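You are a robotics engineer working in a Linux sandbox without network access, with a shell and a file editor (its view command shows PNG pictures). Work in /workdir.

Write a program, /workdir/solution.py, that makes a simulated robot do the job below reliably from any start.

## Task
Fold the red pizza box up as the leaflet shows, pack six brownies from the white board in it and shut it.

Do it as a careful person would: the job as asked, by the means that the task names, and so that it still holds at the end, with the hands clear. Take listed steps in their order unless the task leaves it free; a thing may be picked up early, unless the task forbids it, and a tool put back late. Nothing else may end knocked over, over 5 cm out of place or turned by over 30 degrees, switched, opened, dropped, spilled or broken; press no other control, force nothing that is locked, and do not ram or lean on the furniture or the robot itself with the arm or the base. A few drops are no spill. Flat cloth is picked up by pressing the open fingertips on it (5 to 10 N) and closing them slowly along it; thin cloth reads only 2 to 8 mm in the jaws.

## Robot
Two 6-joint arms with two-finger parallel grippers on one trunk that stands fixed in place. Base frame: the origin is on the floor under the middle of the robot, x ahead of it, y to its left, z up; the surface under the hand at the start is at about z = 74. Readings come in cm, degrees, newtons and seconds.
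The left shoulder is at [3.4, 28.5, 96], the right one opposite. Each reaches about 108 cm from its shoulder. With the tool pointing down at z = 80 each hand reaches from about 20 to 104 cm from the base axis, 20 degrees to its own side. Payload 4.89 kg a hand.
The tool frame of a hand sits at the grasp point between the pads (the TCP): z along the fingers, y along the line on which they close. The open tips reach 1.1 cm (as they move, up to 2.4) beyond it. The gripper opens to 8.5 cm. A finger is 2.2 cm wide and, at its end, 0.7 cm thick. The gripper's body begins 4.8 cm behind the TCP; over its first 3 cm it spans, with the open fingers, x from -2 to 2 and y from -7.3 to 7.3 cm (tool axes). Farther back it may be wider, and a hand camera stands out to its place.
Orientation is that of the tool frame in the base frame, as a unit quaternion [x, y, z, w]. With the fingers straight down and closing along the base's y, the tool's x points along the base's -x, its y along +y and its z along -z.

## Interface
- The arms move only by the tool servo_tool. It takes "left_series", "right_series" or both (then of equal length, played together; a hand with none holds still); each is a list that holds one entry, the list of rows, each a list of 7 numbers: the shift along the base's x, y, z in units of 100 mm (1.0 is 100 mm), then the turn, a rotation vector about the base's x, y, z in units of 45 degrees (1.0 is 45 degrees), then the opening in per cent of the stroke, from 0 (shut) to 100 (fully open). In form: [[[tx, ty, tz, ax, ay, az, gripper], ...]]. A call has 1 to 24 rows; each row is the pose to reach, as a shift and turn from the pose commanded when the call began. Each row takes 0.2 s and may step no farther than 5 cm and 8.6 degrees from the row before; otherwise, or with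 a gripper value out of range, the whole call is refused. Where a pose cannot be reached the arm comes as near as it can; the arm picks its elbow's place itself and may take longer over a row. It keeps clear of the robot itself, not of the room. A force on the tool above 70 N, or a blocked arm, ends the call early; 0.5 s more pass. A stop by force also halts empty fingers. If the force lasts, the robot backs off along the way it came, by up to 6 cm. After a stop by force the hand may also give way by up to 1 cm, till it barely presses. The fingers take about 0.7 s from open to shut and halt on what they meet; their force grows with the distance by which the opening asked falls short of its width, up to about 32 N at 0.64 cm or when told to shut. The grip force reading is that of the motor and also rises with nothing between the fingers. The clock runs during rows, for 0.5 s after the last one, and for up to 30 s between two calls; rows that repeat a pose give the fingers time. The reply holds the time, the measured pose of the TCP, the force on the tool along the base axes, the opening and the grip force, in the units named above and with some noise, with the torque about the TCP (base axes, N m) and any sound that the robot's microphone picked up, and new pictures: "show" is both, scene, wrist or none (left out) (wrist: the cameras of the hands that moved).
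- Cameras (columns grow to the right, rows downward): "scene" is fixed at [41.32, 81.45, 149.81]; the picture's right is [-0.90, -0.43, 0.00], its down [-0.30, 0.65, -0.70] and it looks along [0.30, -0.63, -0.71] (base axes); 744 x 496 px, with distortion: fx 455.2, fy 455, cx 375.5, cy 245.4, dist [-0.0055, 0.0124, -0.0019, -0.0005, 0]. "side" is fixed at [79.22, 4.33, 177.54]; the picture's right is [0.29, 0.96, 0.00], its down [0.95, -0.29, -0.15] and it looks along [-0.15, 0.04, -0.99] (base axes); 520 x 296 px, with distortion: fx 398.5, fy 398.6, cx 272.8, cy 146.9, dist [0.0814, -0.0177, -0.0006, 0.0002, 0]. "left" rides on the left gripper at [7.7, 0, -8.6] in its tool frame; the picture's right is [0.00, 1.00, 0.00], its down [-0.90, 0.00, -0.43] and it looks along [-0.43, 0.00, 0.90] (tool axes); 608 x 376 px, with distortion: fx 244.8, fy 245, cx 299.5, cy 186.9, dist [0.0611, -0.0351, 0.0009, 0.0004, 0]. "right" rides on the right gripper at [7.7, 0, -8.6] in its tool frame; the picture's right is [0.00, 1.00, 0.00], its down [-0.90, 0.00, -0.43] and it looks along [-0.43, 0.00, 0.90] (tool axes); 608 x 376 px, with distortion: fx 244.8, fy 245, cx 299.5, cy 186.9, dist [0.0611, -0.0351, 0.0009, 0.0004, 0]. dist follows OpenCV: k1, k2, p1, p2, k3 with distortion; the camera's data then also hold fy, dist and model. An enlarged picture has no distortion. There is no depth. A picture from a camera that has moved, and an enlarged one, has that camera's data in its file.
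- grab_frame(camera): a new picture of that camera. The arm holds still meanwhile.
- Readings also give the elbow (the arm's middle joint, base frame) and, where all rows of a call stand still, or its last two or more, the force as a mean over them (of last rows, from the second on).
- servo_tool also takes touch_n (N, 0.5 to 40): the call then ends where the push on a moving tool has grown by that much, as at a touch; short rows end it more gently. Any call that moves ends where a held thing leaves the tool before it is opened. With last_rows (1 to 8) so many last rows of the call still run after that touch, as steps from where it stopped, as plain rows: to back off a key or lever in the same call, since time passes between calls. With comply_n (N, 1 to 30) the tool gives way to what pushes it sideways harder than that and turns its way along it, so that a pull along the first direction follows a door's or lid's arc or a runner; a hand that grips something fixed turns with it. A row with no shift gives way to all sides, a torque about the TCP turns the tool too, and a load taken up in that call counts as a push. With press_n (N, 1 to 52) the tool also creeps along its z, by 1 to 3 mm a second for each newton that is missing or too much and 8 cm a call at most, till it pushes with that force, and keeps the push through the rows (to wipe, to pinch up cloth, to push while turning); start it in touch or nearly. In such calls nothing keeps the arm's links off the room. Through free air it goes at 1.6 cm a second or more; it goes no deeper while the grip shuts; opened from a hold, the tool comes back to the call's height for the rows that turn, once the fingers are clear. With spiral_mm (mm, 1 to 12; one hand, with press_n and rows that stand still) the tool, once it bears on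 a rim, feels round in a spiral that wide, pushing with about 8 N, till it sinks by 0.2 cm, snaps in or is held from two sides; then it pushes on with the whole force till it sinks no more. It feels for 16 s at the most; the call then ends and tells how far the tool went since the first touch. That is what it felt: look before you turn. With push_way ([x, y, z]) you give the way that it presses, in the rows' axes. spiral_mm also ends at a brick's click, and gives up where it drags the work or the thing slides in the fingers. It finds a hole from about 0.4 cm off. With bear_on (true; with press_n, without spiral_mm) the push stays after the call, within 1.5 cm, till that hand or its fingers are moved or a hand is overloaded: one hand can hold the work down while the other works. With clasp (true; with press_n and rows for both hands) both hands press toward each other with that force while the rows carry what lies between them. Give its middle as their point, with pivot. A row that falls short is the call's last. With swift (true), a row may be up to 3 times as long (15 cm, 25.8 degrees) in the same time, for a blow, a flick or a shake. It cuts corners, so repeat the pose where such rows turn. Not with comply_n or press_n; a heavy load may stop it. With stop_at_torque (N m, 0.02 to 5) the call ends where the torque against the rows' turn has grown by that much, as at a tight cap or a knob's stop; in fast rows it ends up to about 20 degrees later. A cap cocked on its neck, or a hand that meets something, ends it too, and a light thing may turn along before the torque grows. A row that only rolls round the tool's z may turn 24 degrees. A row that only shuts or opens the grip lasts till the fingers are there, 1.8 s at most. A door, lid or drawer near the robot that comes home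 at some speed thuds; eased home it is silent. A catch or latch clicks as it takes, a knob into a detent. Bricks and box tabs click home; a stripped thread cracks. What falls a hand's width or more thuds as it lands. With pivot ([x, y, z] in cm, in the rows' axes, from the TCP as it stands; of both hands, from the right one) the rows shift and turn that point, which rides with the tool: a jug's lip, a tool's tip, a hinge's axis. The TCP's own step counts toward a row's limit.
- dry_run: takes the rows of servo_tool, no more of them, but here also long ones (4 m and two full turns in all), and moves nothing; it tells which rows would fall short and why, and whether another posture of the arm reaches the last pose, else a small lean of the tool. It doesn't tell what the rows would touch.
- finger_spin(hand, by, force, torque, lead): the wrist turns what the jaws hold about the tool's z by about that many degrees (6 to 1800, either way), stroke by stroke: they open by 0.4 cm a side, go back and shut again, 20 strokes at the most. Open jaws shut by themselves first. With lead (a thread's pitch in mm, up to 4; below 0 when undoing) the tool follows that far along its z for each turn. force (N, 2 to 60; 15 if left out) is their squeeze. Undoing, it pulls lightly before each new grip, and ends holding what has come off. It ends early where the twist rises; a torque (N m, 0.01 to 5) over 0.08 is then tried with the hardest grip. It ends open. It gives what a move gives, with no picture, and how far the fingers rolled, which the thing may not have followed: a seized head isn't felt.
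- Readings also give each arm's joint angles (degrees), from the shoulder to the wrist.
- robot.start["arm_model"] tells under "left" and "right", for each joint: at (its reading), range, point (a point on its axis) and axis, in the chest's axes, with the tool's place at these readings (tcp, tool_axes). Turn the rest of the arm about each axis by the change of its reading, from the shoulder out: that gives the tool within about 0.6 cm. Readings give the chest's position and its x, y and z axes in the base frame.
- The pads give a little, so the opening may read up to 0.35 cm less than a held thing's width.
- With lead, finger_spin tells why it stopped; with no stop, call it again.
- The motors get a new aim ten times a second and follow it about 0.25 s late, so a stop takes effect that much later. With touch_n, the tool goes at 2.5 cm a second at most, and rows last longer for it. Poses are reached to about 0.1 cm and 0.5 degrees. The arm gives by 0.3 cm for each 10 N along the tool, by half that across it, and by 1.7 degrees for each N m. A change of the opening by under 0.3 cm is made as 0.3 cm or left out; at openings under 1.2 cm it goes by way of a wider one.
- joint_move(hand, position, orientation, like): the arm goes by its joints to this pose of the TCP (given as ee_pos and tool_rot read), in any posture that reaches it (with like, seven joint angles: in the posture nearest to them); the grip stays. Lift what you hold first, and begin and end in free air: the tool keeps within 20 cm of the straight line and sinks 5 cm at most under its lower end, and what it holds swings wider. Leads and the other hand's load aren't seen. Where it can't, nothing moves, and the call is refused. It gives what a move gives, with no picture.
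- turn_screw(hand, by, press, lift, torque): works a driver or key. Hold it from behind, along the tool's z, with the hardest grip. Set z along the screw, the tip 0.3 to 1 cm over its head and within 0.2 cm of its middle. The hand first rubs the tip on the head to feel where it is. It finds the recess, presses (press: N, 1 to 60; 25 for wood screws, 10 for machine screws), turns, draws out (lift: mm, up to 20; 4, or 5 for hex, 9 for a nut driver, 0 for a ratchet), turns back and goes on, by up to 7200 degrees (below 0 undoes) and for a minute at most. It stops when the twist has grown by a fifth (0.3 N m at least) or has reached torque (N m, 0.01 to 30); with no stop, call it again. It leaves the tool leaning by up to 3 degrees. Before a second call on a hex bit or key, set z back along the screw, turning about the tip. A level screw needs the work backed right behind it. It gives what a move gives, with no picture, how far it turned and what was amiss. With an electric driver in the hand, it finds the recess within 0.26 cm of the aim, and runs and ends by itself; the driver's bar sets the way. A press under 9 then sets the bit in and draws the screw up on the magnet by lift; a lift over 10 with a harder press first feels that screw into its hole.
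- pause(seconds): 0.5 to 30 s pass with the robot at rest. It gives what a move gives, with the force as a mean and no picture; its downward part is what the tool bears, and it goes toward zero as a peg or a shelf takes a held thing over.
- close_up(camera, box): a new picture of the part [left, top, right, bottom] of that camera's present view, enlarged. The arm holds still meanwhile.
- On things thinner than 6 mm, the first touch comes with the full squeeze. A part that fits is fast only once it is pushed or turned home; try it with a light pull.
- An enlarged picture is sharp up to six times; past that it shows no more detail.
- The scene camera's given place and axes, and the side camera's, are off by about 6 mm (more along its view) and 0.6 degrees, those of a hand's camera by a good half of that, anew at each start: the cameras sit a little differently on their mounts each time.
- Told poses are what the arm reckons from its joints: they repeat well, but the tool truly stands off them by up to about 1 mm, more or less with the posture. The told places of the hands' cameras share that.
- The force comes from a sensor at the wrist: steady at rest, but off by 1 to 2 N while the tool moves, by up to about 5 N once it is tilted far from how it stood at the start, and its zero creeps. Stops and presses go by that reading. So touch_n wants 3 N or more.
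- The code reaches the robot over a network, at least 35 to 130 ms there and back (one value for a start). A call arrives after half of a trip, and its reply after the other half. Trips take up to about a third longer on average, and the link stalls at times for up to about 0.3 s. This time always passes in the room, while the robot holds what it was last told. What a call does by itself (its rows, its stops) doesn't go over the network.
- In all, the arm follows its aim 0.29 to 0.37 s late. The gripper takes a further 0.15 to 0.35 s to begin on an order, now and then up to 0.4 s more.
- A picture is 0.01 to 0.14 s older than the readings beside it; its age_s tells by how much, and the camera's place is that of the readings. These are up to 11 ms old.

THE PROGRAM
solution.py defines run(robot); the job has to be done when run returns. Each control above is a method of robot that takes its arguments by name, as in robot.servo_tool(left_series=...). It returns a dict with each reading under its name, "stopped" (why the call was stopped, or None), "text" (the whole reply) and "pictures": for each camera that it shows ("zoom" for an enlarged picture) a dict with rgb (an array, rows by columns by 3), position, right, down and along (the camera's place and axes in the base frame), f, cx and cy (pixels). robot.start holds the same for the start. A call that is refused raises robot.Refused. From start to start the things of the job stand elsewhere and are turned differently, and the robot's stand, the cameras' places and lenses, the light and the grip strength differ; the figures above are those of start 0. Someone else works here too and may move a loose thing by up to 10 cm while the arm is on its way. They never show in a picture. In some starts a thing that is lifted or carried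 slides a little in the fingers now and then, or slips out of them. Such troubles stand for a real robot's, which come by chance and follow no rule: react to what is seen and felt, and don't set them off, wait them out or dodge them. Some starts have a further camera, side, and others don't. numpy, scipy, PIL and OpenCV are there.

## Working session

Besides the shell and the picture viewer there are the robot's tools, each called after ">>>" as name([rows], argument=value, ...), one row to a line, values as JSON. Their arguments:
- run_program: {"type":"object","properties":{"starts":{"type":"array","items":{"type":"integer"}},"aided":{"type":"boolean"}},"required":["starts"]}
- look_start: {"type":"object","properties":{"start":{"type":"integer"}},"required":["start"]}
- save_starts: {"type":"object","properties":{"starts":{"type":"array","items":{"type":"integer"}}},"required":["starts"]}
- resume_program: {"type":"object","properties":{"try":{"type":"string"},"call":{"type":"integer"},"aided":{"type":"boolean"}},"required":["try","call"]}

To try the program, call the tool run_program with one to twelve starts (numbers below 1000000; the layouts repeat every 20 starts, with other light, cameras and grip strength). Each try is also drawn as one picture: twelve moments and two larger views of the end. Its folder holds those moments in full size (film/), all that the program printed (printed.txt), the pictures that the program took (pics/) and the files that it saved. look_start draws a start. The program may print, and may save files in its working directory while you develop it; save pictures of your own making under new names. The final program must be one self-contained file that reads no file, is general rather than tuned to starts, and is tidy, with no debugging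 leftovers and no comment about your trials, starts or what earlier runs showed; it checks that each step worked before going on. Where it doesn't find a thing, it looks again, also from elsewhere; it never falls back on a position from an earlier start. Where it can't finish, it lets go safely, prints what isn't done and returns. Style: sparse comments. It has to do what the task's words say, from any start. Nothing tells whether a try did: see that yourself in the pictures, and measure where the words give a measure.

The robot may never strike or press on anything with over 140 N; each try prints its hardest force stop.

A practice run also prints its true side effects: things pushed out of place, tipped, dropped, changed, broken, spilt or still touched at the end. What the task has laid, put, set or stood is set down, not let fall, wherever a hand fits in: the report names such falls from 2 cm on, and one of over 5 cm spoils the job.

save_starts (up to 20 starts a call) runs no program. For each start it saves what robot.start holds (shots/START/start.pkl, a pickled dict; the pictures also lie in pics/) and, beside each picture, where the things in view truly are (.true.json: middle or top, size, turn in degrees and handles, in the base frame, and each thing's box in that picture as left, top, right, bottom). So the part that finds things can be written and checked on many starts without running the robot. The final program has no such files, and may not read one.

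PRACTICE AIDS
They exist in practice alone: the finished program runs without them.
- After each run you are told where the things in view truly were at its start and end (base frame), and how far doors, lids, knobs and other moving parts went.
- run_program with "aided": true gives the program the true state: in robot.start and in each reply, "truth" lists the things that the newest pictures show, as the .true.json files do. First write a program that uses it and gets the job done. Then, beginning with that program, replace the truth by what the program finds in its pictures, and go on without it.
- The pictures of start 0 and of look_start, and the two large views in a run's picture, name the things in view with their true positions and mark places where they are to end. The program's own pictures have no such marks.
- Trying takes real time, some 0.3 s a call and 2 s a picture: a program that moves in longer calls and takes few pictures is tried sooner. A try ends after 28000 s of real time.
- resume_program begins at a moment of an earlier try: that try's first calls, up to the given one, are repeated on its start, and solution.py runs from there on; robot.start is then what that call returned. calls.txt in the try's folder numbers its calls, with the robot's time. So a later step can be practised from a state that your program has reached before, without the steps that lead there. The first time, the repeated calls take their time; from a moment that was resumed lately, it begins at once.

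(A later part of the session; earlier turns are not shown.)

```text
truly, at the start (base frame, cm): red pizza box middle [60.9, 14.8, 74.1], turned -2.0 degrees; brownie middle [47.8, -22.4, 76.2], turned 88.0 degrees; red pizza box inside top [60.9, 15.0, 74.3], turned -2.0 degrees; brownie middle [55.8, -21.9, 76.2], turned 98.0 degrees; brownie middle [63.8, -21.5, 76.2], turned 89.0 degrees; brownie middle [47.3, -14.4, 76.2], turned 91.0 degrees; brownie middle [55.3, -13.9, 76.2], turned 95.0 degrees; brownie middle [63.3, -13.5, 76.2], turned 96.0 degrees; skinning box front clip middle [57.0, -35.1, 74.6], turned to 0.0 degrees (shut 0.0, open 90.0); skinning box lid middle [57.0, -42.5, 75.7], turned -180.0 degrees; white board middle [55.6, -17.9, 74.5], turned -87.0 degrees; skinning box right clip middle [46.7, -42.5, 74.6], turned to 0.0 degrees (shut 0.0, open 90.0); red pizza box back wall middle [61.3, 27.4, 74.1], turned to -0.0 degrees (shut 90.0, open 0.0); skinning box left clip middle [67.3, -42.5, 74.6], turned to 0.0 degrees (shut 0.0, open 90.0); red pizza box left side middle [48.8, 15.2, 74.1], turned to 0.0 degrees (shut 90.0, open 0.0); red pizza box right side middle [72.9, 14.4, 74.1], turned to 0.0 degrees (shut 90.0, open 0.0)
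truly, at the end (base frame, cm): red pizza box middle [53.1, 5.9, 74.1], turned -2.0 degrees; brownie middle [58.8, 9.8, 75.5], turned 88.0 degrees; red pizza box inside top [53.1, 6.0, 74.3], turned -2.0 degrees; brownie middle [47.9, 10.2, 75.5], turned 88.0 degrees; brownie middle [53.4, 10.0, 75.5], turned 88.0 degrees; brownie middle [58.5, 2.9, 75.5], turned 87.0 degrees; brownie middle [47.7, 3.3, 75.5], turned 87.0 degrees; brownie middle [52.9, 3.1, 75.5], turned 87.0 degrees; red pizza box lid middle [53.1, 6.3, 78.6], turned to 91.7 degrees (shut 90.0, open 0.0); red pizza box back wall middle [53.4, 16.0, 76.6], turned to 90.5 degrees (shut 90.0, open 0.0); red pizza box left back ear middle [46.4, 15.9, 76.6], turned to 90.5 degrees (shut 90.0, open 0.0); red pizza box left front ear middle [46.0, -3.7, 76.6], turned to 89.6 degrees (shut 90.0, open 0.0); red pizza box wall top middle [52.7, -4.0, 78.9], turned to 92.5 degrees (shut 90.0, open 0.0); white board middle [55.6, -17.9, 74.5], turned -87.0 degrees; red pizza box left lid wing middle [43.8, 6.4, 76.7], turned to 87.8 degrees (shut 90.0, open 0.0); red pizza box front wall middle [52.7, -4.3, 76.6], turned to 89.4 degrees (shut 90.0, open 0.0)
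truly, parts that move: skinning box front clip turns from 0 (shut) to 90 (open) degrees: 0 at the start, 0 to 0 on the way, 0 at the end; skinning box right clip turns from 0 (shut) to 90 (open) degrees: 0 at the start, 0 to 0 on the way, 0 at the end; red pizza box back wall turns from 90 (shut) to 0 (open) degrees: -0 at the start, -0.2 to 90.5 on the way, 90.5 at the end; skinning box left clip turns from 0 (shut) to 90 (open) degrees: 0 at the start, 0 to 0 on the way, 0 at the end; red pizza box left side turns from 90 (shut) to 0 (open) degrees: 0 at the start, 0 to 132.6 on the way, 89.5 at the end; red pizza box right side turns from 90 (shut) to 0 (open) degrees: 0 at the start, 0 to 130.3 on the way, 89.5 at the end; red pizza box left back ear turns from 90 (shut) to 0 (open) degrees: 0 at the start, 0 to 159.2 on the way, 90.5 at the end; red pizza box left lid wing turns from 90 (shut) to 0 (open) degrees: 0 at the start, 0 to 113.5 on the way, 87.8 at the end
The box is folded, packed with six brownies and shut.

start 104: the program ran to its end; ended at 347 s after 198 calls; force stops 0; side effects: none; picture: runs/053_start104/film.png
truly, at the start (base frame, cm): red pizza box middle [68.6, 15.7, 74.1], turned 7.0 degrees; brownie middle [71.5, -24.5, 76.2], turned 86.0 degrees; red pizza box inside top [68.5, 15.9, 74.3], turned 7.0 degrees; brownie middle [64.7, -15.4, 76.2], turned 79.0 degrees; brownie middle [63.5, -23.3, 76.2], turned 76.0 degrees; brownie middle [80.5, -17.8, 76.2], turned 84.0 degrees; brownie middle [72.6, -16.6, 76.2], turned 83.0 degrees; brownie middle [79.4, -25.7, 76.2], turned 77.0 degrees; red pizza box left side middle [56.6, 14.2, 74.1], turned to 0.0 degrees (shut 90.0, open 0.0); red pizza box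 left front ear middle [58.2, 1.6, 74.1], turned to -0.0 degrees (shut 90.0, open 0.0); red pizza box left back ear middle [55.0, 26.6, 74.1], turned to 0.0 degrees (shut 90.0, open 0.0); red pizza box front wall middle [70.2, 3.3, 74.1], turned to -0.0 degrees (shut 90.0, open 0.0); skinning box front clip middle [67.0, -35.1, 74.6], turned to 0.0 degrees (shut 0.0, open 90.0); red pizza box wall top middle [70.5, 0.5, 74.1], turned to -0.0 degrees (shut 90.0, open 0.0); red pizza box back wall middle [66.9, 28.2, 74.1], turned to -0.0 degrees (shut 90.0, open 0.0); red pizza box inner wall middle [70.8, -2.1, 74.1], turned to 0.0 degrees (shut 90.0, open 0.0)
truly, at the end (base frame, cm): red pizza box middle [63.4, 6.1, 74.2], turned 0.0 degrees; brownie middle [71.5, -24.5, 76.2], turned 86.0 degrees; red pizza box inside top [63.4, 6.2, 74.3], turned 0.0 degrees; brownie middle [64.7, -15.4, 76.2], turned 79.0 degrees; brownie middle [63.5, -23.3, 76.2], turned 76.0 degrees; brownie middle [80.5, -17.8, 76.2], turned 84.0 degrees; brownie middle [72.6, -16.6, 76.2], turned 83.0 degrees; brownie middle [79.4, -25.7, 76.2], turned 77.0 degrees; red pizza box right back ear middle [70.4, 15.8, 76.6], turned to 91.6 degrees (shut 90.0, open 0.0); red pizza box left back ear middle [56.4, 15.8, 76.6], turned to 91.3 degrees (shut 90.0, open 0.0); red pizza box back wall middle [63.4, 18.6, 74.2], turned to -0.0 degrees (shut 90.0, open 0.0); red pizza box lid middle [63.4, 30.7, 74.1], turned to 0.0 degrees (shut 90.0, open 0.0); red pizza box left lid wing middle [52.3, 31.0, 74.2], turned to 0.6 degrees (shut 90.0, open 0.0); red pizza box lid flap middle [63.4, 42.3, 74.2], turned to 0.0 degrees (shut 90.0, open 0.0); red pizza box right lid wing middle [74.5, 31.0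, 74.2], turned to 0.5 degrees (shut 90.0, open 0.0); red pizza box right side middle [73.0, 6.0, 76.6], turned to 89.5 degrees (shut 90.0, open 0.0)
truly, parts that move: red pizza box left side turns from 90 (shut) to 0 (open) degrees: 0 at the start, 0 to 131.9 on the way, 89.5 at the end; red pizza box left front ear turns from 90 (shut) to 0 (open) degrees: -0 at the start, -0 to 140.4 on the way, 89.6 at the end; red pizza box left back ear turns from 90 (shut) to 0 (open) degrees: 0 at the start, 0 to 158.2 on the way, 91.3 at the end; red pizza box front wall turns from 90 (shut) to 0 (open) degrees: -0 at the start, -0 to 91.2 on the way, 89.4 at the end; skinning box front clip turns from 0 (shut) to 90 (open) degrees: 0 at the start, 0 to 0 on the way, 0 at the end; red pizza box wall top turns from 90 (shut) to 0 (open) degrees: -0 at the start, -1.9 to 94.6 on the way, 92.9 at the end; red pizza box back wall turns from 90 (shut) to 0 (open) degrees: -0 at the start, -0.2 to 0.4 on the way, -0 at the end; red pizza box inner wall turns from 90 (shut) to 0 (open) degrees: 0 at the start, 0 to 125.3 on the way, 86.2 at the end
near wing: the edge slipped off the finger
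near wing: the edge slipped off the finger
near wing: the edge slipped off the finger
near wing: the edge slipped off the finger
near wing: the edge slipped off the finger
near wing: the edge slipped off the finger
Stopped: the crease "near wing" would not fold. Not done: wings and flap of the lid, back wall, packing six brownies, shutting the lid.

start 105: the program ran to its end; ended at 13 s after 16 calls; force stops 0; side effects: none; picture: runs/053_start105/film.png
truly, at the start (base frame, cm): red pizza box middle [61.2, 13.7, 74.1], turned 0.0 degrees; brownie middle [68.6, -29.0, 76.2], turned -106.0 degrees; red pizza box inside top [61.2, 13.8, 74.3], turned 0.0 degrees; brownie middle [61.0, -26.5, 76.2], turned -105.0 degrees; brownie middle [76.2, -31.4, 76.2], turned -110.0 degrees; brownie middle [78.6, -23.8, 76.2], turned -113.0 degrees; brownie middle [71.0, -21.3, 76.2], turned -103.0 degrees; brownie middle [63.4, -18.9, 76.2], turned -112.0 degrees; red pizza box left side middle [49.1, 13.7, 74.1], turned to -0.0 degrees (shut 90.0, open 0.0); red pizza box front wall middle [61.2, 1.1, 74.1], turned to -0.0 degrees (shut 90.0, open 0.0); red pizza box left front ear middle [49.1, 0.9, 74.1], turned to -0.0 degrees (shut 90.0, open 0.0); red pizza box wall top middle [61.2, -1.6, 74.1], turned to -0.0 degrees (shut 90.0, open 0.0); red pizza box inner wall middle [61.2, -4.3, 74.1], turned to 0.0 degrees (shut 90.0, open 0.0); skinning box right clip middle [56.7, -47.5, 74.6], turned to 0.0 degrees (shut 0.0, open 90.0); skinning box front clip middle [67.0, -40.1, 74.6], turned to 0.0 degrees (shut 0.0, open 90.0); red pizza box right side middle [73.2, 13.7, 74.1], turned to 0.0 degrees (shut 90.0, open 0.0)
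truly, at the end (base frame, cm): red pizza box middle [61.2, 13.7, 74.1], turned 0.0 degrees; brownie middle [68.6, -29.0, 76.2], turned -106.0 degrees; red pizza box inside top [61.2, 13.8, 74.3], turned 0.0 degrees; brownie middle [61.0, -26.5, 76.2], turned -105.0 degrees; brownie middle [76.2, -31.4, 76.2], turned -110.0 degrees; brownie middle [78.6, -23.8, 76.2], turned -113.0 degrees; brownie middle [71.0, -21.3, 76.2], turned -103.0 degrees; brownie middle [63.4, -18.9, 76.2], turned -112.0 degrees; red pizza box left side middle [49.1, 13.7, 74.1], turned to -0.0 degrees (shut 90.0, open 0.0); red pizza box left back ear middle [49.1, 26.2, 74.1], turned to 0.0 degrees (shut 90.0, open 0.0); red pizza box left front ear middle [49.1, 0.9, 74.1], turned to -0.0 degrees (shut 90.0, open 0.0); skinning box right clip middle [56.7, -47.5, 74.6], turned to 0.0 degrees (shut 0.0, open 90.0); red pizza box back wall middle [61.1, 26.2, 74.1], turned to -0.0 degrees (shut 90.0, open 0.0); red pizza box front wall middle [61.2, 1.1, 74.1], turned to -0.0 degrees (shut 90.0, open 0.0); skinning box front clip middle [67.0, -40.1, 74.6], turned to 0.0 degrees (shut 0.0, open 90.0); red pizza box wall top middle [61.2, -1.6, 74.1], turned to -0.0 degrees (shut 90.0, open 0.0)
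truly, parts that move: red pizza box left side turns from 90 (shut) to 0 (open) degrees: -0 at the start, -0 to -0 on the way, -0 at the end; red pizza box front wall turns from 90 (shut) to 0 (open) degrees: -0 at the start, -0 to -0 on the way, -0 at the end; red pizza box left front ear turns from 90 (shut) to 0 (open) degrees: -0 at the start, -0 to -0 on the way, -0 at the end; red pizza box wall top turns from 90 (shut) to 0 (open) degrees: -0 at the start, -0 to -0 on the way, -0 at the end; red pizza box inner wall turns from 90 (shut) to 0 (open) degrees: 0 at the start, 0 to 0 on the way, 0 at the end; skinning box right clip turns from 0 (shut) to 90 (open) degrees: 0 at the start, 0 to 0 on the way, 0 at the end; skinning box front clip turns from 0 (shut) to 90 (open) degrees: 0 at the start, 0 to 0 on the way, 0 at the end; red pizza box right side turns from 90 (shut) to 0 (open) degrees: 0 at the start, 0 to 0 on the way, 0 at the end
Stopped: the flat box or the brownies are not to be seen. Not done: finding the box, measuring it, side walls, ears, front wall, inner wall and tabs, wings and flap of the lid, back wall, packing six brownies, shutting the lid.

start 106: the program ran to its end; ended at 588 s after 355 calls; force stops 0; side effects: none; picture: runs/053_start106/film.png
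truly, at the start (base frame, cm): red pizza box middle [57.2, 18.0, 74.1], turned 2.0 degrees; brownie middle [55.9, -10.4, 76.2], turned 173.0 degrees; red pizza box inside top [57.2, 18.2, 74.3], turned 2.0 degrees; brownie middle [47.9, -10.0, 76.2], turned -180.0 degrees; brownie middle [47.5, -18.0, 76.2], turned 179.0 degrees; brownie middle [55.1, -26.4, 76.2], turned 172.0 degrees; brownie middle [55.5, -18.4, 76.2], turned -178.0 degrees; brownie middle [47.1, -26.0, 76.2], turned 175.0 degrees; red pizza box front wall middle [57.7, 5.4, 74.1], turned to -0.0 degrees (shut 90.0, open 0.0); red pizza box wall top middle [57.8, 2.7, 74.1], turned to -0.0 degrees (shut 90.0, open 0.0); red pizza box inner wall middle [57.9, 0.0, 74.1], turned to 0.0 degrees (shut 90.0, open 0.0); red pizza box left front ear middle [45.7, 4.8, 74.1], turned to -0.0 degrees (shut 90.0, open 0.0); red pizza box left side middle [45.1, 17.5, 74.1], turned to 0.0 degrees (shut 90.0, open 0.0); red pizza box right front ear middle [69.7, 5.8, 74.1], turned to -0.0 degrees (shut 90.0, open 0.0); skinning box left clip middle [67.3, -42.5, 74.6], turned to 0.0 degrees (shut 0.0, open 90.0); red pizza box right side middle [69.2, 18.5, 74.1], turned to 0.0 degrees (shut 90.0, open 0.0)
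truly, at the end (base frame, cm): red pizza box middle [52.9, 9.2, 74.1], turned -3.0 degrees; brownie middle [58.4, 13.1, 75.5], turned 177.0 degrees; red pizza box inside top [52.9, 9.3, 74.3], turned -3.0 degrees; brownie middle [47.8, 13.6, 75.5], turned 177.0 degrees; brownie middle [53.3, 13.3, 75.5], turned 177.0 degrees; brownie middle [58.3, 6.0, 75.5], turned 177.0 degrees; brownie middle [47.6, 6.6, 75.5], turned 177.0 degrees; brownie middle [52.9, 6.4, 75.5], turned 177.0 degrees; white board middle [51.5, -18.2, 74.5], turned -3.0 degrees; red pizza box lid middle [52.9, 9.6, 78.6], turned to 91.7 degrees (shut 90.0, open 0.0); red pizza box back wall middle [53.5, 19.3, 76.6], turned to 90.5 degrees (shut 90.0, open 0.0); red pizza box left back ear middle [46.5, 19.3, 76.6], turned to 90.1 degrees (shut 90.0, open 0.0); red pizza box left front ear middle [45.7, -0.3, 76.6], turned to 89.6 degrees (shut 90.0, open 0.0); red pizza box wall top middle [52.4, -0.7, 78.9], turned to 92.4 degrees (shut 90.0, open 0.0); red pizza box left lid wing middle [43.7, 9.8, 76.7], turned to 87.8 degrees (shut 90.0, open 0.0); red pizza box front wall middle [52.4, -1.0, 76.6], turned to 89.4 degrees (shut 90.0, open 0.0)
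truly, parts that move: red pizza box front wall turns from 90 (shut) to 0 (open) degrees: -0 at the start, -0 to 91.3 on the way, 89.4 at the end; red pizza box wall top turns from 90 (shut) to 0 (open) degrees: -0 at the start, -0.8 to 94.4 on the way, 92.4 at the end; red pizza box inner wall turns from 90 (shut) to 0 (open) degrees: 0 at the start, -0.1 to 124.2 on the way, 86.8 at the end; red pizza box left front ear turns from 90 (shut) to 0 (open) degrees: -0 at the start, -0 to 137.2 on the way, 89.6 at the end; red pizza box left side turns from 90 (shut) to 0 (open) degrees: 0 at the start, 0 to 132.3 on the way, 89.4 at the end; red pizza box right front ear turns from 90 (shut) to 0 (open) degrees: -0 at the start, -0 to 135.1 on the way, 89.6 at the end; skinning box left clip turns from 0 (shut) to 90 (open) degrees: 0 at the start, 0 to 0 on the way, 0 at the end; red pizza box right side turns from 90 (shut) to 0 (open) degrees: 0 at the start, 0 to 129.8 on the way, 89.4 at the end
inner: the edge slipped off the finger
The box is folded, packed with six brownies and shut.

start 107: the program ran to its end; ended at 591 s after 346 calls; force stops 0; side effects: none; picture: runs/053_start107/film.png
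truly, at the start (base frame, cm): red pizza box middle [56.3, 21.9, 74.1], turned 31.0 degrees; brownie middle [61.0, -23.2, 76.2], turned 89.0 degrees; red pizza box inside top [56.2, 22.1, 74.3], turned 31.0 degrees; brownie middle [68.9, -24.1, 76.2], turned 80.0 degrees; brownie middle [53.9, -14.4, 76.2], turned 82.0 degrees; brownie middle [61.8, -15.3, 76.2], turned 86.0 degrees; brownie middle [53.0, -22.4, 76.2], turned 79.0 degrees; brownie middle [69.8, -16.1, 76.2], turned 87.0 degrees; red pizza box left side middle [45.9, 15.8, 74.1], turned to 0.0 degrees (shut 90.0, open 0.0); skinning box front clip middle [57.0, -30.1, 74.6], turned to 0.0 degrees (shut 0.0, open 90.0); red pizza box back wall middle [49.9, 32.8, 74.1], turned to -0.0 degrees (shut 90.0, open 0.0); red pizza box right side middle [66.7, 28.1, 74.1], turned to 0.0 degrees (shut 90.0, open 0.0); red pizza box front wall middle [62.7, 11.1, 74.1], turned to -0.0 degrees (shut 90.0, open 0.0); skinning box lid middle [57.0, -37.5, 75.7], turned -180.0 degrees; white board middle [61.4, -19.3, 74.5], turned -96.0 degrees; skinning box left clip middle [67.3, -37.5, 74.6], turned to 0.0 degrees (shut 0.0, open 90.0)
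truly, at the end (base frame, cm): red pizza box middle [52.8, 5.6, 74.1], turned -4.0 degrees; brownie middle [58.5, 9.5, 75.5], turned 86.0 degrees; red pizza box inside top [52.8, 5.8, 74.3], turned -4.0 degrees; brownie middle [47.9, 10.4, 75.5], turned 86.0 degrees; brownie middle [53.3, 10.1, 75.5], turned 86.0 degrees; brownie middle [58.1, 2.7, 75.5], turned 86.0 degrees; brownie middle [47.3, 3.5, 75.5], turned 86.0 degrees; brownie middle [52.6, 3.1, 75.5], turned 86.0 degrees; red pizza box lid middle [52.8, 6.1, 78.6], turned to 91.6 degrees (shut 90.0, open 0.0); red pizza box back wall middle [53.5, 15.8, 76.6], turned to 90.5 degrees (shut 90.0, open 0.0); red pizza box left back ear middle [46.5, 15.9, 76.6], turned to 90.2 degrees (shut 90.0, open 0.0); red pizza box left front ear middle [45.4, -3.7, 76.6], turned to 89.6 degrees (shut 90.0, open 0.0); red pizza box wall top middle [52.1, -4.2, 78.9], turned to 92.4 degrees (shut 90.0, open 0.0); red pizza box left lid wing middle [43.6, 6.5, 76.7], turned to 87.8 degrees (shut 90.0, open 0.0); red pizza box front wall middle [52.1, -4.5, 76.6], turned to 89.4 degrees (shut 90.0, open 0.0); red pizza box left side middle [43.1, 6.3, 76.6], turned to 89.4 degrees (shut 90.0, open 0.0)
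truly, parts that move: red pizza box left side turns from 90 (shut) to 0 (open) degrees: 0 at the start, 0 to 132.4 on the way, 89.4 at the end; skinning box front clip turns from 0 (shut) to 90 (open) degrees: 0 at the start, 0 to 0 on the way, 0 at the end; red pizza box back wall turns from 90 (shut) to 0 (open) degrees: -0 at the start, -0.2 to 90.5 on the way, 90.5 at the end; red pizza box right side turns from 90 (shut) to 0 (open) degrees: 0 at the start, 0 to 131 on the way, 89.4 at the end; red pizza box front wall turns from 90 (shut) to 0 (open) degrees: -0 at the start, -0.1 to 92.6 on the way, 89.4 at the end; skinning box left clip turns from 0 (shut) to 90 (open) degrees: 0 at the start, 0 to 0 on the way, 0 at the end; red pizza box left back ear turns from 90 (shut) to 0 (open) degrees: 0 at the start, 0 to 157.4 on the way, 90.2 at the end; red pizza box left lid wing turns from 90 (shut) to 0 (open) degrees: 0 at the start, 0 to 111.7 on the way, 87.8 at the end
The box is folded, packed with six brownies and shut.

start 108: the program ran to its end; ended at 590 s after 350 calls; force stops 0; side effects: none; picture: runs/053_start108/film.png
truly, at the start (base frame, cm): red pizza box middle [53.1, 24.5, 74.1], turned 7.0 degrees; brownie middle [45.6, -5.9, 76.2], turned 78.0 degrees; red pizza box inside top [53.1, 24.7, 74.3], turned 7.0 degrees; brownie middle [60.0, -16.7, 76.2], turned 76.0 degrees; brownie middle [52.1, -15.2, 76.2], turned 85.0 degrees; brownie middle [44.2, -13.8, 76.2], turned 75.0 degrees; brownie middle [61.4, -8.8, 76.2], turned 83.0 degrees; brownie middle [53.5, -7.4, 76.2], turned 82.0 degrees; leaflet middle [79.5, 18.9, 87.3], turned -93.0 degrees; red pizza box right side middle [65.1, 26.1, 74.1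], turned to 0.0 degrees (shut 90.0, open 0.0); red pizza box right back ear middle [63.5, 38.5, 74.1], turned to 0.0 degrees (shut 90.0, open 0.0); red pizza box right front ear middle [66.7, 13.4, 74.1], turned to -0.0 degrees (shut 90.0, open 0.0); red pizza box back wall middle [51.5, 37.0, 74.1], turned to -0.0 degrees (shut 90.0, open 0.0); skinning box front clip middle [52.0, -30.1, 74.6], turned to 0.0 degrees (shut 0.0, open 90.0); red pizza box front wall middle [54.7, 12.0, 74.1], turned to -0.0 degrees (shut 90.0, open 0.0); skinning box left clip middle [62.3, -37.5, 74.6], turned to 0.0 degrees (shut 0.0, open 90.0)
truly, at the end (base frame, cm): red pizza box middle [48.0, 14.0, 74.1], turned -1.0 degrees; brownie middle [53.6, 18.2, 75.5], turned 88.0 degrees; red pizza box inside top [48.0, 14.2, 74.3], turned -1.0 degrees; brownie middle [42.9, 18.4, 75.5], turned 89.0 degrees; brownie middle [48.2, 18.3, 75.5], turned 89.0 degrees; brownie middle [53.4, 11.2, 75.5], turned 88.0 degrees; brownie middle [42.6, 11.5, 75.5], turned 88.0 degrees; brownie middle [48.1, 11.4, 75.5], turned 88.0 degrees; red pizza box lid middle [48.0, 14.4, 78.6], turned to 91.6 degrees (shut 90.0, open 0.0); red pizza box back wall middle [48.3, 24.1, 76.6], turned to 90.5 degrees (shut 90.0, open 0.0); red pizza box left back ear middle [41.3, 24.0, 76.6], turned to 90.1 degrees (shut 90.0, open 0.0); red pizza box left front ear middle [41.0, 4.3, 76.6], turned to 89.6 degrees (shut 90.0, open 0.0); red pizza box wall top middle [47.7, 4.1, 78.9], turned to 92.5 degrees (shut 90.0, open 0.0); red pizza box right back ear middle [55.2, 23.6, 76.6], turned to 91.3 degrees (shut 90.0, open 0.0); red pizza box left lid wing middle [38.7, 14.4, 76.7], turned to 87.8 degrees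 (shut 90.0, open 0.0); red pizza box front wall middle [47.7, 3.8, 76.6], turned to 89.4 degrees (shut 90.0, open 0.0)
truly, parts that move: red pizza box right side turns from 90 (shut) to 0 (open) degrees: 0 at the start, 0 to 130.4 on the way, 89.4 at the end; red pizza box right back ear turns from 90 (shut) to 0 (open) degrees: 0 at the start, 0 to 160.2 on the way, 91.3 at the end; red pizza box right front ear turns from 90 (shut) to 0 (open) degrees: -0 at the start, -0 to 136.2 on the way, 89.6 at the end; red pizza box back wall turns from 90 (shut) to 0 (open) degrees: -0 at the start, -0.3 to 90.5 on the way, 90.5 at the end; skinning box front clip turns from 0 (shut) to 90 (open) degrees: 0 at the start, 0 to 0 on the way, 0 at the end; red pizza box front wall turns from 90 (shut) to 0 (open) degrees: -0 at the start, -0.1 to 91.7 on the way, 89.4 at the end; skinning box left clip turns from 0 (shut) to 90 (open) degrees: 0 at the start, 0 to 0 on the way, 0 at the end; red pizza box left side turns from 90 (shut) to 0 (open) degrees: 0 at the start, 0 to 132.1 on the way, 89.4 at the end
The box is folded, packed with six brownies and shut.

start 109: the program ran to its end; ended at 564 s after 351 calls; force stops 0; side effects: none; picture: runs/053_start109/film.png
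truly, at the start (base frame, cm): red pizza box middle [50.7, 15.6, 74.1], turned -11.0 degrees; brownie middle [56.4, -17.0, 76.2], turned 83.0 degrees; red pizza box inside top [50.8, 15.8, 74.3], turned -11.0 degrees; brownie middle [64.3, -18.3, 76.2], turned 84.0 degrees; brownie middle [47.2, -23.5, 76.2], turned 76.0 degrees; brownie middle [48.6, -15.7, 76.2], turned 79.0 degrees; brownie middle [63.0, -26.2, 76.2], turned 77.0 degrees; brownie middle [55.1, -24.9, 76.2], turned 86.0 degrees; red pizza box right side middle [62.6, 13.3, 74.1], turned to 0.0 degrees (shut 90.0, open 0.0); red pizza box right back ear middle [64.9, 25.6, 74.1], turned to 0.0 degrees (shut 90.0, open 0.0); red pizza box back wall middle [53.1, 28.0, 74.1], turned to -0.0 degrees (shut 90.0, open 0.0); leaflet middle [80.3, 14.8, 87.3], turned -88.0 degrees; skinning box lid middle [52.0, -42.5, 75.7], turned -180.0 degrees; skinning box front clip middle [52.0, -35.1, 74.6], turned to 0.0 degrees (shut 0.0, open 90.0); skinning box left clip middle [62.3, -42.5, 74.6], turned to 0.0 degrees (shut 0.0, open 90.0); red pizza box right front ear middle [60.1, 0.8, 74.1], turned to -0.0 degrees (shut 90.0, open 0.0)
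truly, at the end (base frame, cm): red pizza box middle [48.1, 4.0, 74.1], turned -2.0 degrees; brownie middle [53.7, 8.2, 75.5], turned 88.0 degrees; red pizza box inside top [48.1, 4.2, 74.3], turned -2.0 degrees; brownie middle [43.0, 8.6, 75.5], turned 88.0 degrees; brownie middle [48.4, 8.3, 75.5], turned 88.0 degrees; brownie middle [53.5, 1.0, 75.5], turned 88.0 degrees; brownie middle [42.8, 1.5, 75.5], turned 88.0 degrees; brownie middle [48.0, 1.4, 75.5], turned 87.0 degrees; red pizza box lid middle [48.1, 4.4, 78.6], turned to 91.6 degrees (shut 90.0, open 0.0); red pizza box back wall middle [48.4, 14.1, 76.6], turned to 90.5 degrees (shut 90.0, open 0.0); red pizza box left back ear middle [41.5, 14.0, 76.6], turned to 90.6 degrees (shut 90.0, open 0.0); red pizza box left front ear middle [41.0, -5.6, 76.6], turned to 89.6 degrees (shut 90.0, open 0.0); red pizza box wall top middle [47.8, -5.9, 79.0], turned to 88.7 degrees (shut 90.0, open 0.0); red pizza box right back ear middle [55.4, 13.5, 76.6], turned to 90.6 degrees (shut 90.0, open 0.0); red pizza box left lid wing middle [38.8, 4.5, 76.7], turned to 87.8 degrees (shut 90.0, open 0.0); red pizza box left side middle [38.4, 4.3, 76.6], turned to 89.4 degrees (shut 90.0, open 0.0)
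truly, parts that move: red pizza box right side turns from 90 (shut) to 0 (open) degrees: 0 at the start, 0 to 130.9 on the way, 89.1 at the end; red pizza box right back ear turns from 90 (shut) to 0 (open) degrees: 0 at the start, 0 to 159.6 on the way, 90.6 at the end; red pizza box back wall turns from 90 (shut) to 0 (open) degrees: -0 at the start, -0.2 to 90.5 on the way, 90.5 at the end; skinning box front clip turns from 0 (shut) to 90 (open) degrees: 0 at the start, 0 to 0 on the way, 0 at the end; skinning box left clip turns from 0 (shut) to 90 (open) degrees: 0 at the start, 0 to 0 on the way, 0 at the end; red pizza box right front ear turns from 90 (shut) to 0 (open) degrees: -0 at the start, -0 to 135.6 on the way, 89.6 at the end; skinning box back clip turns from 0 (shut) to 90 (open) degrees: 0 at the start, 0 to 0 on the way, 0 at the end; skinning box right clip turns from 0 (shut) to 90 (open) degrees: 0 at the start, 0 to 0 on the way, 0 at the end
The box is folded, packed with six brownies and shut.

start 110: the program ran to its end; ended at 658 s after 396 calls; force stops 0; side effects: none; picture: runs/053_start110/film.png
truly, at the start (base frame, cm): red pizza box middle [58.5, 24.1, 74.1], turned -9.0 degrees; brownie middle [67.9, -17.6, 76.2], turned 85.0 degrees; red pizza box inside top [58.5, 24.3, 74.3], turned -9.0 degrees; brownie middle [59.9, -17.4, 76.2], turned 94.0 degrees; brownie middle [60.1, -9.4, 76.2], turned 91.0 degrees; brownie middle [52.1, -9.3, 76.2], turned 87.0 degrees; brownie middle [51.9, -17.3, 76.2], turned 84.0 degrees; brownie middle [68.1, -9.6, 76.2], turned 92.0 degrees; white board middle [60.0, -13.4, 74.5], turned -91.0 degrees; skinning box front clip middle [57.0, -30.1, 74.6],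 turned to 0.0 degrees (shut 0.0, open 90.0); red pizza box left side middle [46.6, 25.9, 74.1], turned to 0.0 degrees (shut 90.0, open 0.0); red pizza box left front ear middle [44.7, 13.3, 74.1], turned to -0.0 degrees (shut 90.0, open 0.0); skinning box lid middle [57.0, -37.5, 75.7], turned -180.0 degrees; skinning box right clip middle [46.7, -37.5, 74.6], turned to 0.0 degrees (shut 0.0, open 90.0); red pizza box front wall middle [56.6, 11.7, 74.1], turned to -0.0 degrees (shut 90.0, open 0.0); red pizza box left back ear middle [48.5, 38.3, 74.1], turned to 0.0 degrees (shut 90.0, open 0.0)
truly, at the end (base frame, cm): red pizza box middle [52.5, 10.9, 74.1], turned -1.0 degrees; brownie middle [58.3, 15.5, 75.5], turned 89.0 degrees; red pizza box inside top [52.5, 11.1, 74.3], turned -1.0 degrees; brownie middle [47.4, 15.8, 75.5], turned 89.0 degrees; brownie middle [52.8, 15.5, 75.5], turned 89.0 degrees; brownie middle [58.0, 8.5, 75.5], turned 89.0 degrees; brownie middle [47.3, 8.8, 75.5], turned 89.0 degrees; brownie middle [52.6, 8.6, 75.5], turned 89.0 degrees; red pizza box lid middle [52.5, 11.4, 78.6], turned to 91.6 degrees (shut 90.0, open 0.0); red pizza box back wall middle [52.7, 21.1, 76.6], turned to 90.5 degrees (shut 90.0, open 0.0); red pizza box left back ear middle [45.7, 20.9, 76.6], turned to 90.1 degrees (shut 90.0, open 0.0); red pizza box left front ear middle [45.5, 1.2, 76.6], turned to 89.6 degrees (shut 90.0, open 0.0); red pizza box wall top middle [52.3, 1.1, 78.9], turned to 92.6 degrees (shut 90.0, open 0.0); red pizza box right back ear middle [59.6, 20.6, 76.6], turned to 91.0 degrees (shut 90.0, open 0.0); red pizza box front wall middle [52.3, 0.7, 76.6], turned to 89.4 degrees (shut 90.0, open 0.0); red pizza box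 left lid wing middle [43.2, 11.3, 76.7], turned to 87.8 degrees (shut 90.0, open 0.0)
truly, parts that move: skinning box front clip turns from 0 (shut) to 90 (open) degrees: 0 at the start, 0 to 0 on the way, 0 at the end; red pizza box left side turns from 90 (shut) to 0 (open) degrees: 0 at the start, 0 to 132.7 on the way, 89.5 at the end; red pizza box left front ear turns from 90 (shut) to 0 (open) degrees: -0 at the start, -0 to 143.6 on the way, 89.6 at the end; skinning box right clip turns from 0 (shut) to 90 (open) degrees: 0 at the start, 0 to 0 on the way, 0 at the end; red pizza box front wall turns from 90 (shut) to 0 (open) degrees: -0 at the start, -0.1 to 95 on the way, 89.4 at the end; red pizza box left back ear turns from 90 (shut) to 0 (open) degrees: 0 at the start, 0 to 154.1 on the way, 90.1 at the end; red pizza box back wall turns from 90 (shut) to 0 (open) degrees: -0 at the start, -0.3 to 90.5 on the way, 90.5 at the end; red pizza box wall top turns from 90 (shut) to 0 (open) degrees: 0 at the start, -2 to 94.6 on the way, 92.6 at the end
inner: the edge slipped off the finger
brownie: it slipped from the fingers
The box is folded, packed with six brownies and shut.

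start 111: the program ran to its end; ended at 569 s after 354 calls; force stops 0; side effects: none; picture: runs/053_start111/film.png
truly, at the start (base frame, cm): red pizza box middle [62.8, 26.2, 74.1], turned -5.0 degrees; brownie middle [57.7, -6.6, 76.2], turned 88.0 degrees; red pizza box inside top [62.8, 26.3, 74.3], turned -5.0 degrees; brownie middle [57.7, -14.6, 76.2], turned 85.0 degrees; brownie middle [65.7, -6.5, 76.2], turned 93.0 degrees; brownie middle [65.7, -14.5, 76.2], turned 96.0 degrees; brownie middle [73.7, -14.4, 76.2], turned 86.0 degrees; brownie middle [73.7, -6.4, 76.2], turned 94.0 degrees; skinning box front clip middle [67.0, -30.1, 74.6], turned to 0.0 degrees (shut 0.0, open 90.0); skinning box right clip middle [56.7, -37.5, 74.6], turned to 0.0 degrees (shut 0.0, open 90.0); white board middle [65.7, -10.5, 74.5], turned -90.0 degrees; skinning box lid middle [67.0, -37.5, 75.7], turned -180.0 degrees; red pizza box back wall middle [63.8, 38.7, 74.1], turned to -0.0 degrees (shut 90.0, open 0.0); red pizza box right back ear middle [75.8, 37.7, 74.1], turned to 0.0 degrees (shut 90.0, open 0.0); red pizza box right side middle [74.8, 25.2, 74.1], turned to 0.0 degrees (shut 90.0, open 0.0); skinning box back clip middle [67.0, -44.9, 74.6], turned to 0.0 degrees (shut 0.0, open 90.0)
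truly, at the end (base frame, cm): red pizza box middle [62.8, 14.0, 74.1], turned -1.0 degrees; brownie middle [68.3, 18.3, 75.5], turned 89.0 degrees; red pizza box inside top [62.8, 14.2, 74.3], turned -1.0 degrees; brownie middle [57.7, 18.4, 75.5], turned 89.0 degrees; brownie middle [63.1, 18.3, 75.5], turned 89.0 degrees; brownie middle [68.1, 11.3, 75.5], turned 89.0 degrees; brownie middle [57.6, 11.4, 75.5], turned 89.0 degrees; brownie middle [62.9, 11.3, 75.5], turned 89.0 degrees; red pizza box lid middle [62.8, 14.5, 78.6], turned to 91.6 degrees (shut 90.0, open 0.0); red pizza box back wall middle [63.0, 24.2, 76.6], turned to 90.5 degrees (shut 90.0, open 0.0); red pizza box left back ear middle [56.0, 23.9, 76.6], turned to 91.3 degrees (shut 90.0, open 0.0); red pizza box left front ear middle [55.9, 4.3, 76.6], turned to 89.6 degrees (shut 90.0, open 0.0); red pizza box wall top middle [62.7, 4.2, 78.9], turned to 92.1 degrees (shut 90.0, open 0.0); white board middle [65.7, -10.5, 74.5], turned -89.0 degrees; red pizza box left lid wing middle [53.6, 14.4, 76.7], turned to 87.8 degrees (shut 90.0, open 0.0); red pizza box front wall middle [62.7, 3.9, 76.6], turned to 89.4 degrees (shut 90.0, open 0.0)
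truly, parts that move: skinning box front clip turns from 0 (shut) to 90 (open) degrees: 0 at the start, 0 to 0 on the way, 0 at the end; skinning box right clip turns from 0 (shut) to 90 (open) degrees: 0 at the start, 0 to 0 on the way, 0 at the end; red pizza box back wall turns from 90 (shut) to 0 (open) degrees: -0 at the start, -0.2 to 90.5 on the way, 90.5 at the end; red pizza box right back ear turns from 90 (shut) to 0 (open) degrees: 0 at the start, 0 to 160.9 on the way, 91.5 at the end; red pizza box right side turns from 90 (shut) to 0 (open) degrees: 0 at the start, 0 to 130.1 on the way, 89.4 at the end; skinning box back clip turns from 0 (shut) to 90 (open) degrees: 0 at the start, 0 to 0 on the way, 0 at the end; red pizza box left side turns from 90 (shut) to 0 (open) degrees: 0 at the start, 0 to 132.1 on the way, 89.4 at the end; red pizza box left back ear turns from 90 (shut) to 0 (open) degrees: 0 at the start, 0 to 158.8 on the way, 91.3 at the end
far wall: the edge slipped off the finger
The box is folded, packed with six brownies and shut.
```

```bash
cd /workdir && ls runs/053_start105 runs/053_start105/pics; ls runs/053_start104/pics | tail -20; tail -80 runs/053_start104/calls.txt | cut -c1-220
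```

```text
runs/053_start105:
calls.txt
film
film.png
pics
printed.txt
solution.py

runs/053_start105/pics:
000_left.json
000_left.png
000_right.json
000_right.png
000_scene.json
000_scene.png
000_side.json
000_side.png
003_left.json
003_left.png
004_right.json
004_right.png
007_left.json
007_left.png
008_right.json
008_right.png
010_left.json
010_left.png
011_right.json
011_right.png
013_left.json
013_left.png
014_right.json
014_right.png
017_left.json
017_left.png
018_right.json
018_right.png
138_right.json
138_right.png
165_right.json
165_right.png
167_left.json
167_left.png
171_left.json
171_left.png
181_left.json
181_left.png
191_left.json
191_left.png
201_left.json
201_left.png
211_left.json
211_left.png
221_left.json
221_left.png
231_left.json
231_left.png
119 212.7 s servo_tool
120 214.8 s servo_tool
121 218.9 s servo_tool
122 221.4 s servo_tool
123 224.1 s servo_tool
124 225.7 s servo_tool
125 228.5 s servo_tool
126 231.2 s servo_tool
127 232.7 s servo_tool
128 235.2 s servo_tool
129 237.6 s servo_tool
130 240.3 s servo_tool
131 241.4 s servo_tool
132 242.5 s pause
133 244.4 s servo_tool
134 246.7 s servo_tool
135 246.7 s grab_frame
136 250.3 s servo_tool
137 250.3 s grab_frame
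138 251.8 s servo_tool
139 253.3 s servo_tool
140 255.3 s servo_tool
141 255.3 s grab_frame
142 257.4 s servo_tool
143 259.2 s servo_tool
144 261.1 s servo_tool
145 262.7 s servo_tool
146 264.2 s servo_tool
147 267.2 s servo_tool
148 268.3 s servo_tool
149 270.6 s servo_tool
150 270.6 s grab_frame
151 273.4 s servo_tool
152 275.0 s servo_tool
153 277.0 s servo_tool
154 278.5 s servo_tool
155 280.1 s servo_tool
156 283.0 s servo_tool
157 284.1 s servo_tool
158 285.5 s servo_tool
159 285.6 s grab_frame
160 287.7 s servo_tool
161 289.4 s servo_tool
162 291.3 s servo_tool
163 292.9 s servo_tool
164 294.4 s servo_tool
165 297.3 s servo_tool
166 298.5 s servo_tool
167 299.8 s servo_tool
168 299.9 s grab_frame
169 302.0 s servo_tool
170 303.7 s servo_tool
171 305.6 s servo_tool
172 307.2 s servo_tool
173 308.7 s servo_tool
174 311.7 s servo_tool
175 312.8 s servo_tool
176 314.2 s servo_tool
177 314.2 s grab_frame
178 316.3 s servo_tool
179 318.0 s servo_tool
180 320.0 s servo_tool
181 321.5 s servo_tool
182 323.1 s servo_tool
183 326.0 s servo_tool
184 327.1 s servo_tool
185 328.5 s servo_tool
186 328.5 s grab_frame
187 330.6 s servo_tool
188 332.3 s servo_tool
189 334.4 s servo_tool
190 336.1 s servo_tool
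191 337.6 s servo_tool
192 340.6 s servo_tool
193 341.7 s servo_tool
194 343.0 s servo_tool
195 343.1 s grab_frame
196 344.7 s servo_tool
197 345.6 s servo_tool
198 347.4 s servo_tool
```

View /workdir/runs/053_start104/film.png

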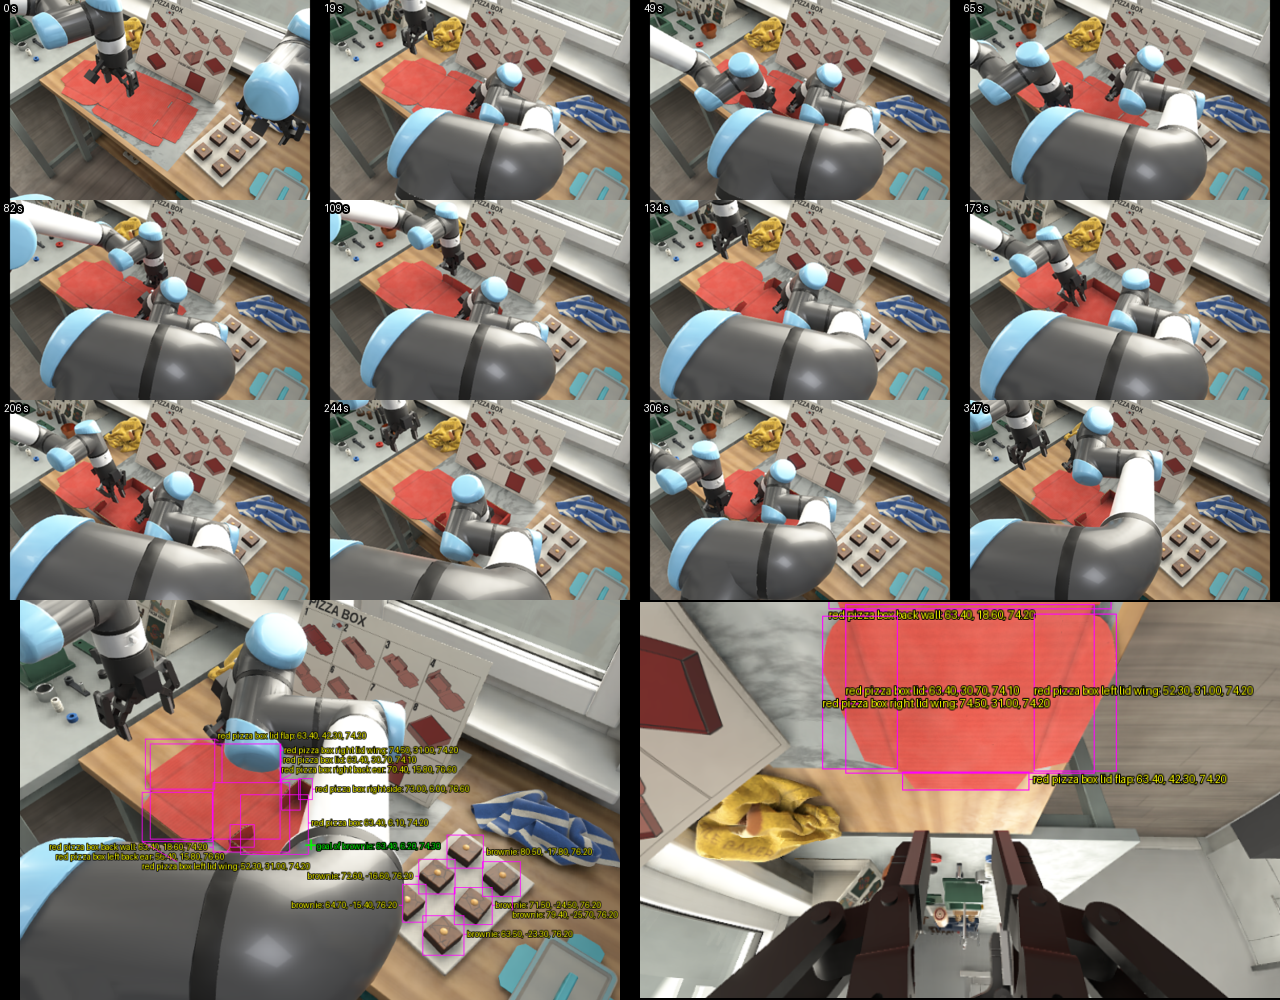

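```bash
cd /workdir && P=runs/053_start105/pics; python3 mont.py /tmp/m.png 2 1.0 $P/003_left.png $P/004_right.png $P/007_left.png $P/008_right.png $P/013_left.png $P/014_right.png; cat $P/004_right.json; cat v/ld.py; cat src/dev.py
```

```text
{"position": [36.18, -18.01, 116.64], "right": [-0.0011, 1.0, -0.0024], "down": [0.9018, 0.0019, 0.4321], "along": [0.4321, -0.0017, -0.9018], "f": 244.8, "cx": 299.5, "cy": 186.9, "fy": 245.0, "dist": [0.0611, -0.0351, 0.0009, 0.0004, 0], "model": "radial", "age_s": 0.1}import pickle,cv2,numpy as np,glob,sys
G={"note":lambda *a:print("   ",*a)}
exec(open('/workdir/src/core.py').read()+open('/workdir/src/see.py').read()+open('/workdir/src/fold.py').read(),G)
globals().update({k:v for k,v in G.items() if not k.startswith('__')})
np.set_printoptions(precision=2,suppress=True,linewidth=200)
def load(path,mounts=None):
    d=pickle.load(open(path,'rb')); p=dict(d['pic']); p['rgb']=cv2.imdecode(p.pop('png'),1)[...,::-1]
    v=View(d['hand'],p,(mounts or d['state']['mounts'])[d['hand']]); v.d=d
    s=d['state']; v.box=s['box'] and Frame(*s['box'],TABLE); v.angles=s['angles']
    return v


import os, pickle, time, traceback
np.set_printoptions(precision=2, suppress=True, linewidth=200)
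_LOG = open('log.txt', 'w', buffering=1)
START = int(re.search(r'start(\d+)', os.getcwd()).group(1))
_NAMES = {'left side': 'near wall', 'right side': 'far wall', 'left front ear': 'near front ear', 'right front ear': 'far front ear', 'left back ear': 'near back ear', 'right back ear': 'far back ear', 'front wall': 'front', 'wall top': 'top', 'inner wall': 'inner', 'back wall': 'back', 'lid': 'lid', 'left lid wing': 'near wing', 'right lid wing': 'far wing', 'lid flap': 'flap'}
def _abbr(n): return ''.join(w[0] for w in n.split()).upper() + ('g' if 'wing' in n else '') if ' ' in n else n
def note(*a): print('   ', *[np.round(x, 2) if isinstance(x, (float, np.ndarray)) else x for x in a], file=_LOG)
_print = print
def print(*a, **k):
    _print(*a, **k)
    if 'file' not in k: _print('  !!', *a, file=_LOG)
def _proj(c, P):
    d = np.asarray(P, float) - c['position']; z = max(d @ c['along'], 1e-3)
    return c['cx'] + c['f'] * (d @ c['right']) / z, c['cy'] + c['f'] * (d @ c['down']) / z
def _true(truth):
    T = {t['name']: t for t in truth or []}
    return T.get('red pizza box'), {_NAMES[k[14:]]: t['now'] for k, t in T.items() if k.startswith('red') and k[14:] in _NAMES and 'now' in t}
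_Job = Job
class Job(_Job):
    snaps, cam, half, nview = True, 'scene', 17, 0
    def log(self, tag, hand):
        a = self.arms; b = self.box; r = a.reading; M = np.column_stack([b.u, b.v, Z])
        extra = [l[:100] for l in r['text'].split('\n')[1:] if 'heard' in l]
        print(f"{r['time']:.0f} {tag} {hand[0]} tip={b.local(a.tip(hand))} F={np.round(a.force(hand) @ M,1)} op={a.opening(hand)} gf={r[hand+'_finger_force']} oF={np.round(a.force(HANDS[hand=='left']) @ M,0)}", (r['stopped'] or '')[:60], *extra, file=_LOG)
    def view(self, hand):
        r = self.robot.grab_frame(camera=hand); p = r['pictures'][hand]; self.nview += 1
        v = View(hand, p, self.mounts[hand]); v.truth, v.n = r.get('truth'), self.nview
        q = dict(p); q['png'] = cv2.imencode('.png', q.pop('rgb')[..., ::-1])[1]
        state = dict(box=self.box and (*self.box.origin[:2], self.box.yaw), angles=self.angles, fixed=self.fixed, mounts=self.mounts, edge=self.edge, board=self.board, board_reach=self.board_reach, holder=self.holder, vacated=self.vacated, filled=self.filled)
        pickle.dump(dict(hand=hand, pic=q, truth=v.truth, state=state, time=self.arms.reading['time'], aim={h: (a[0], a[1].as_quat(), a[2]) for h, a in self.arms.aim.items()}), open(f'view{self.nview:03d}.pkl', 'wb'))
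        return v
    def compare(self, view, m, creases):
        b, ta = _true(view.truth)
        err = '' if b is None else f"err={m.box.origin[:2] - b['centre'][:2]} {m.box.yaw - b['yaw']:.1f}"
        ang = ' '.join(f"{_abbr(n)}={m.angles[n]:.0f}/{ta.get(n, float('nan')):.0f}" for n in CREASES if n in creases or abs(m.angles[n] - ta.get(n, m.angles[n])) > 5)
        print(f"{self.arms.reading['time']:.0f} look#{view.n} {view.hand[0]} {m.box.origin[:2]} {m.box.yaw:.1f} q={m.agreeing}/{m.expected}={m.agreeing / max(1, m.expected):.2f} d={m.doubt:.2f} {err} {ang}", file=_LOG)
    def snap(self, tag, P):
        if not self.snaps: return
        if not hasattr(self, 'cams'): self.cams = self.robot.start.get('pictures', {}).get(self.cam) or self.robot.grab_frame(camera=self.cam)['pictures'][self.cam]; self.nsnap = 0
        c = self.cams; u, v = _proj(c, P); w = self.half * c['f'] / np.linalg.norm(P - c['position'])
        H, W = c['rgb'].shape[:2]; h = w * H / W; u = np.clip(u, w, W - w); v = np.clip(v, h, H - h)
        r = self.robot.close_up(camera=self.cam, box=[int(max(0, u - w)), int(max(0, v - h)), int(min(W, u + w)), int(min(H, v + h))])
        self.nsnap += 1
        cv2.imwrite(f"s{self.nsnap:02d}_{tag.replace(' ', '_')}.jpg", r['pictures']['zoom']['rgb'][..., ::-1])
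        b, ta = _true(r.get('truth'))
        print(f"    [{self.nsnap}] {tag}:", ' '.join(f'{_abbr(n)}={a:.0f}' for n, a in ta.items() if n not in self.fixed), b and (b['centre'], b['yaw'], b['tilt']), file=_LOG)
    def stand_back(self):
        super().stand_back()
        if self.box: self.snap('end', self.box.at(0, 0, 3))

def resumed(robot, path):
    if 'left_ee_pos' not in robot.start:
        robot.start.update({k: v for k, v in robot.pause(seconds=0.5).items() if k != 'pictures'})
    job = Job(robot); d = pickle.load(open(path, 'rb')); s = d['state']
    job.__dict__.update(s); job.box = Frame(*s['box'], TABLE)
    for h in HANDS: job.arms.aim[h] = (*job.arms.aim[h][:2], d['aim'][h][2])
    return job
_run = run
def run(robot):
    try: (globals().get('main') or _run)(robot)
    except Exception: print(traceback.format_exc()); raise
```

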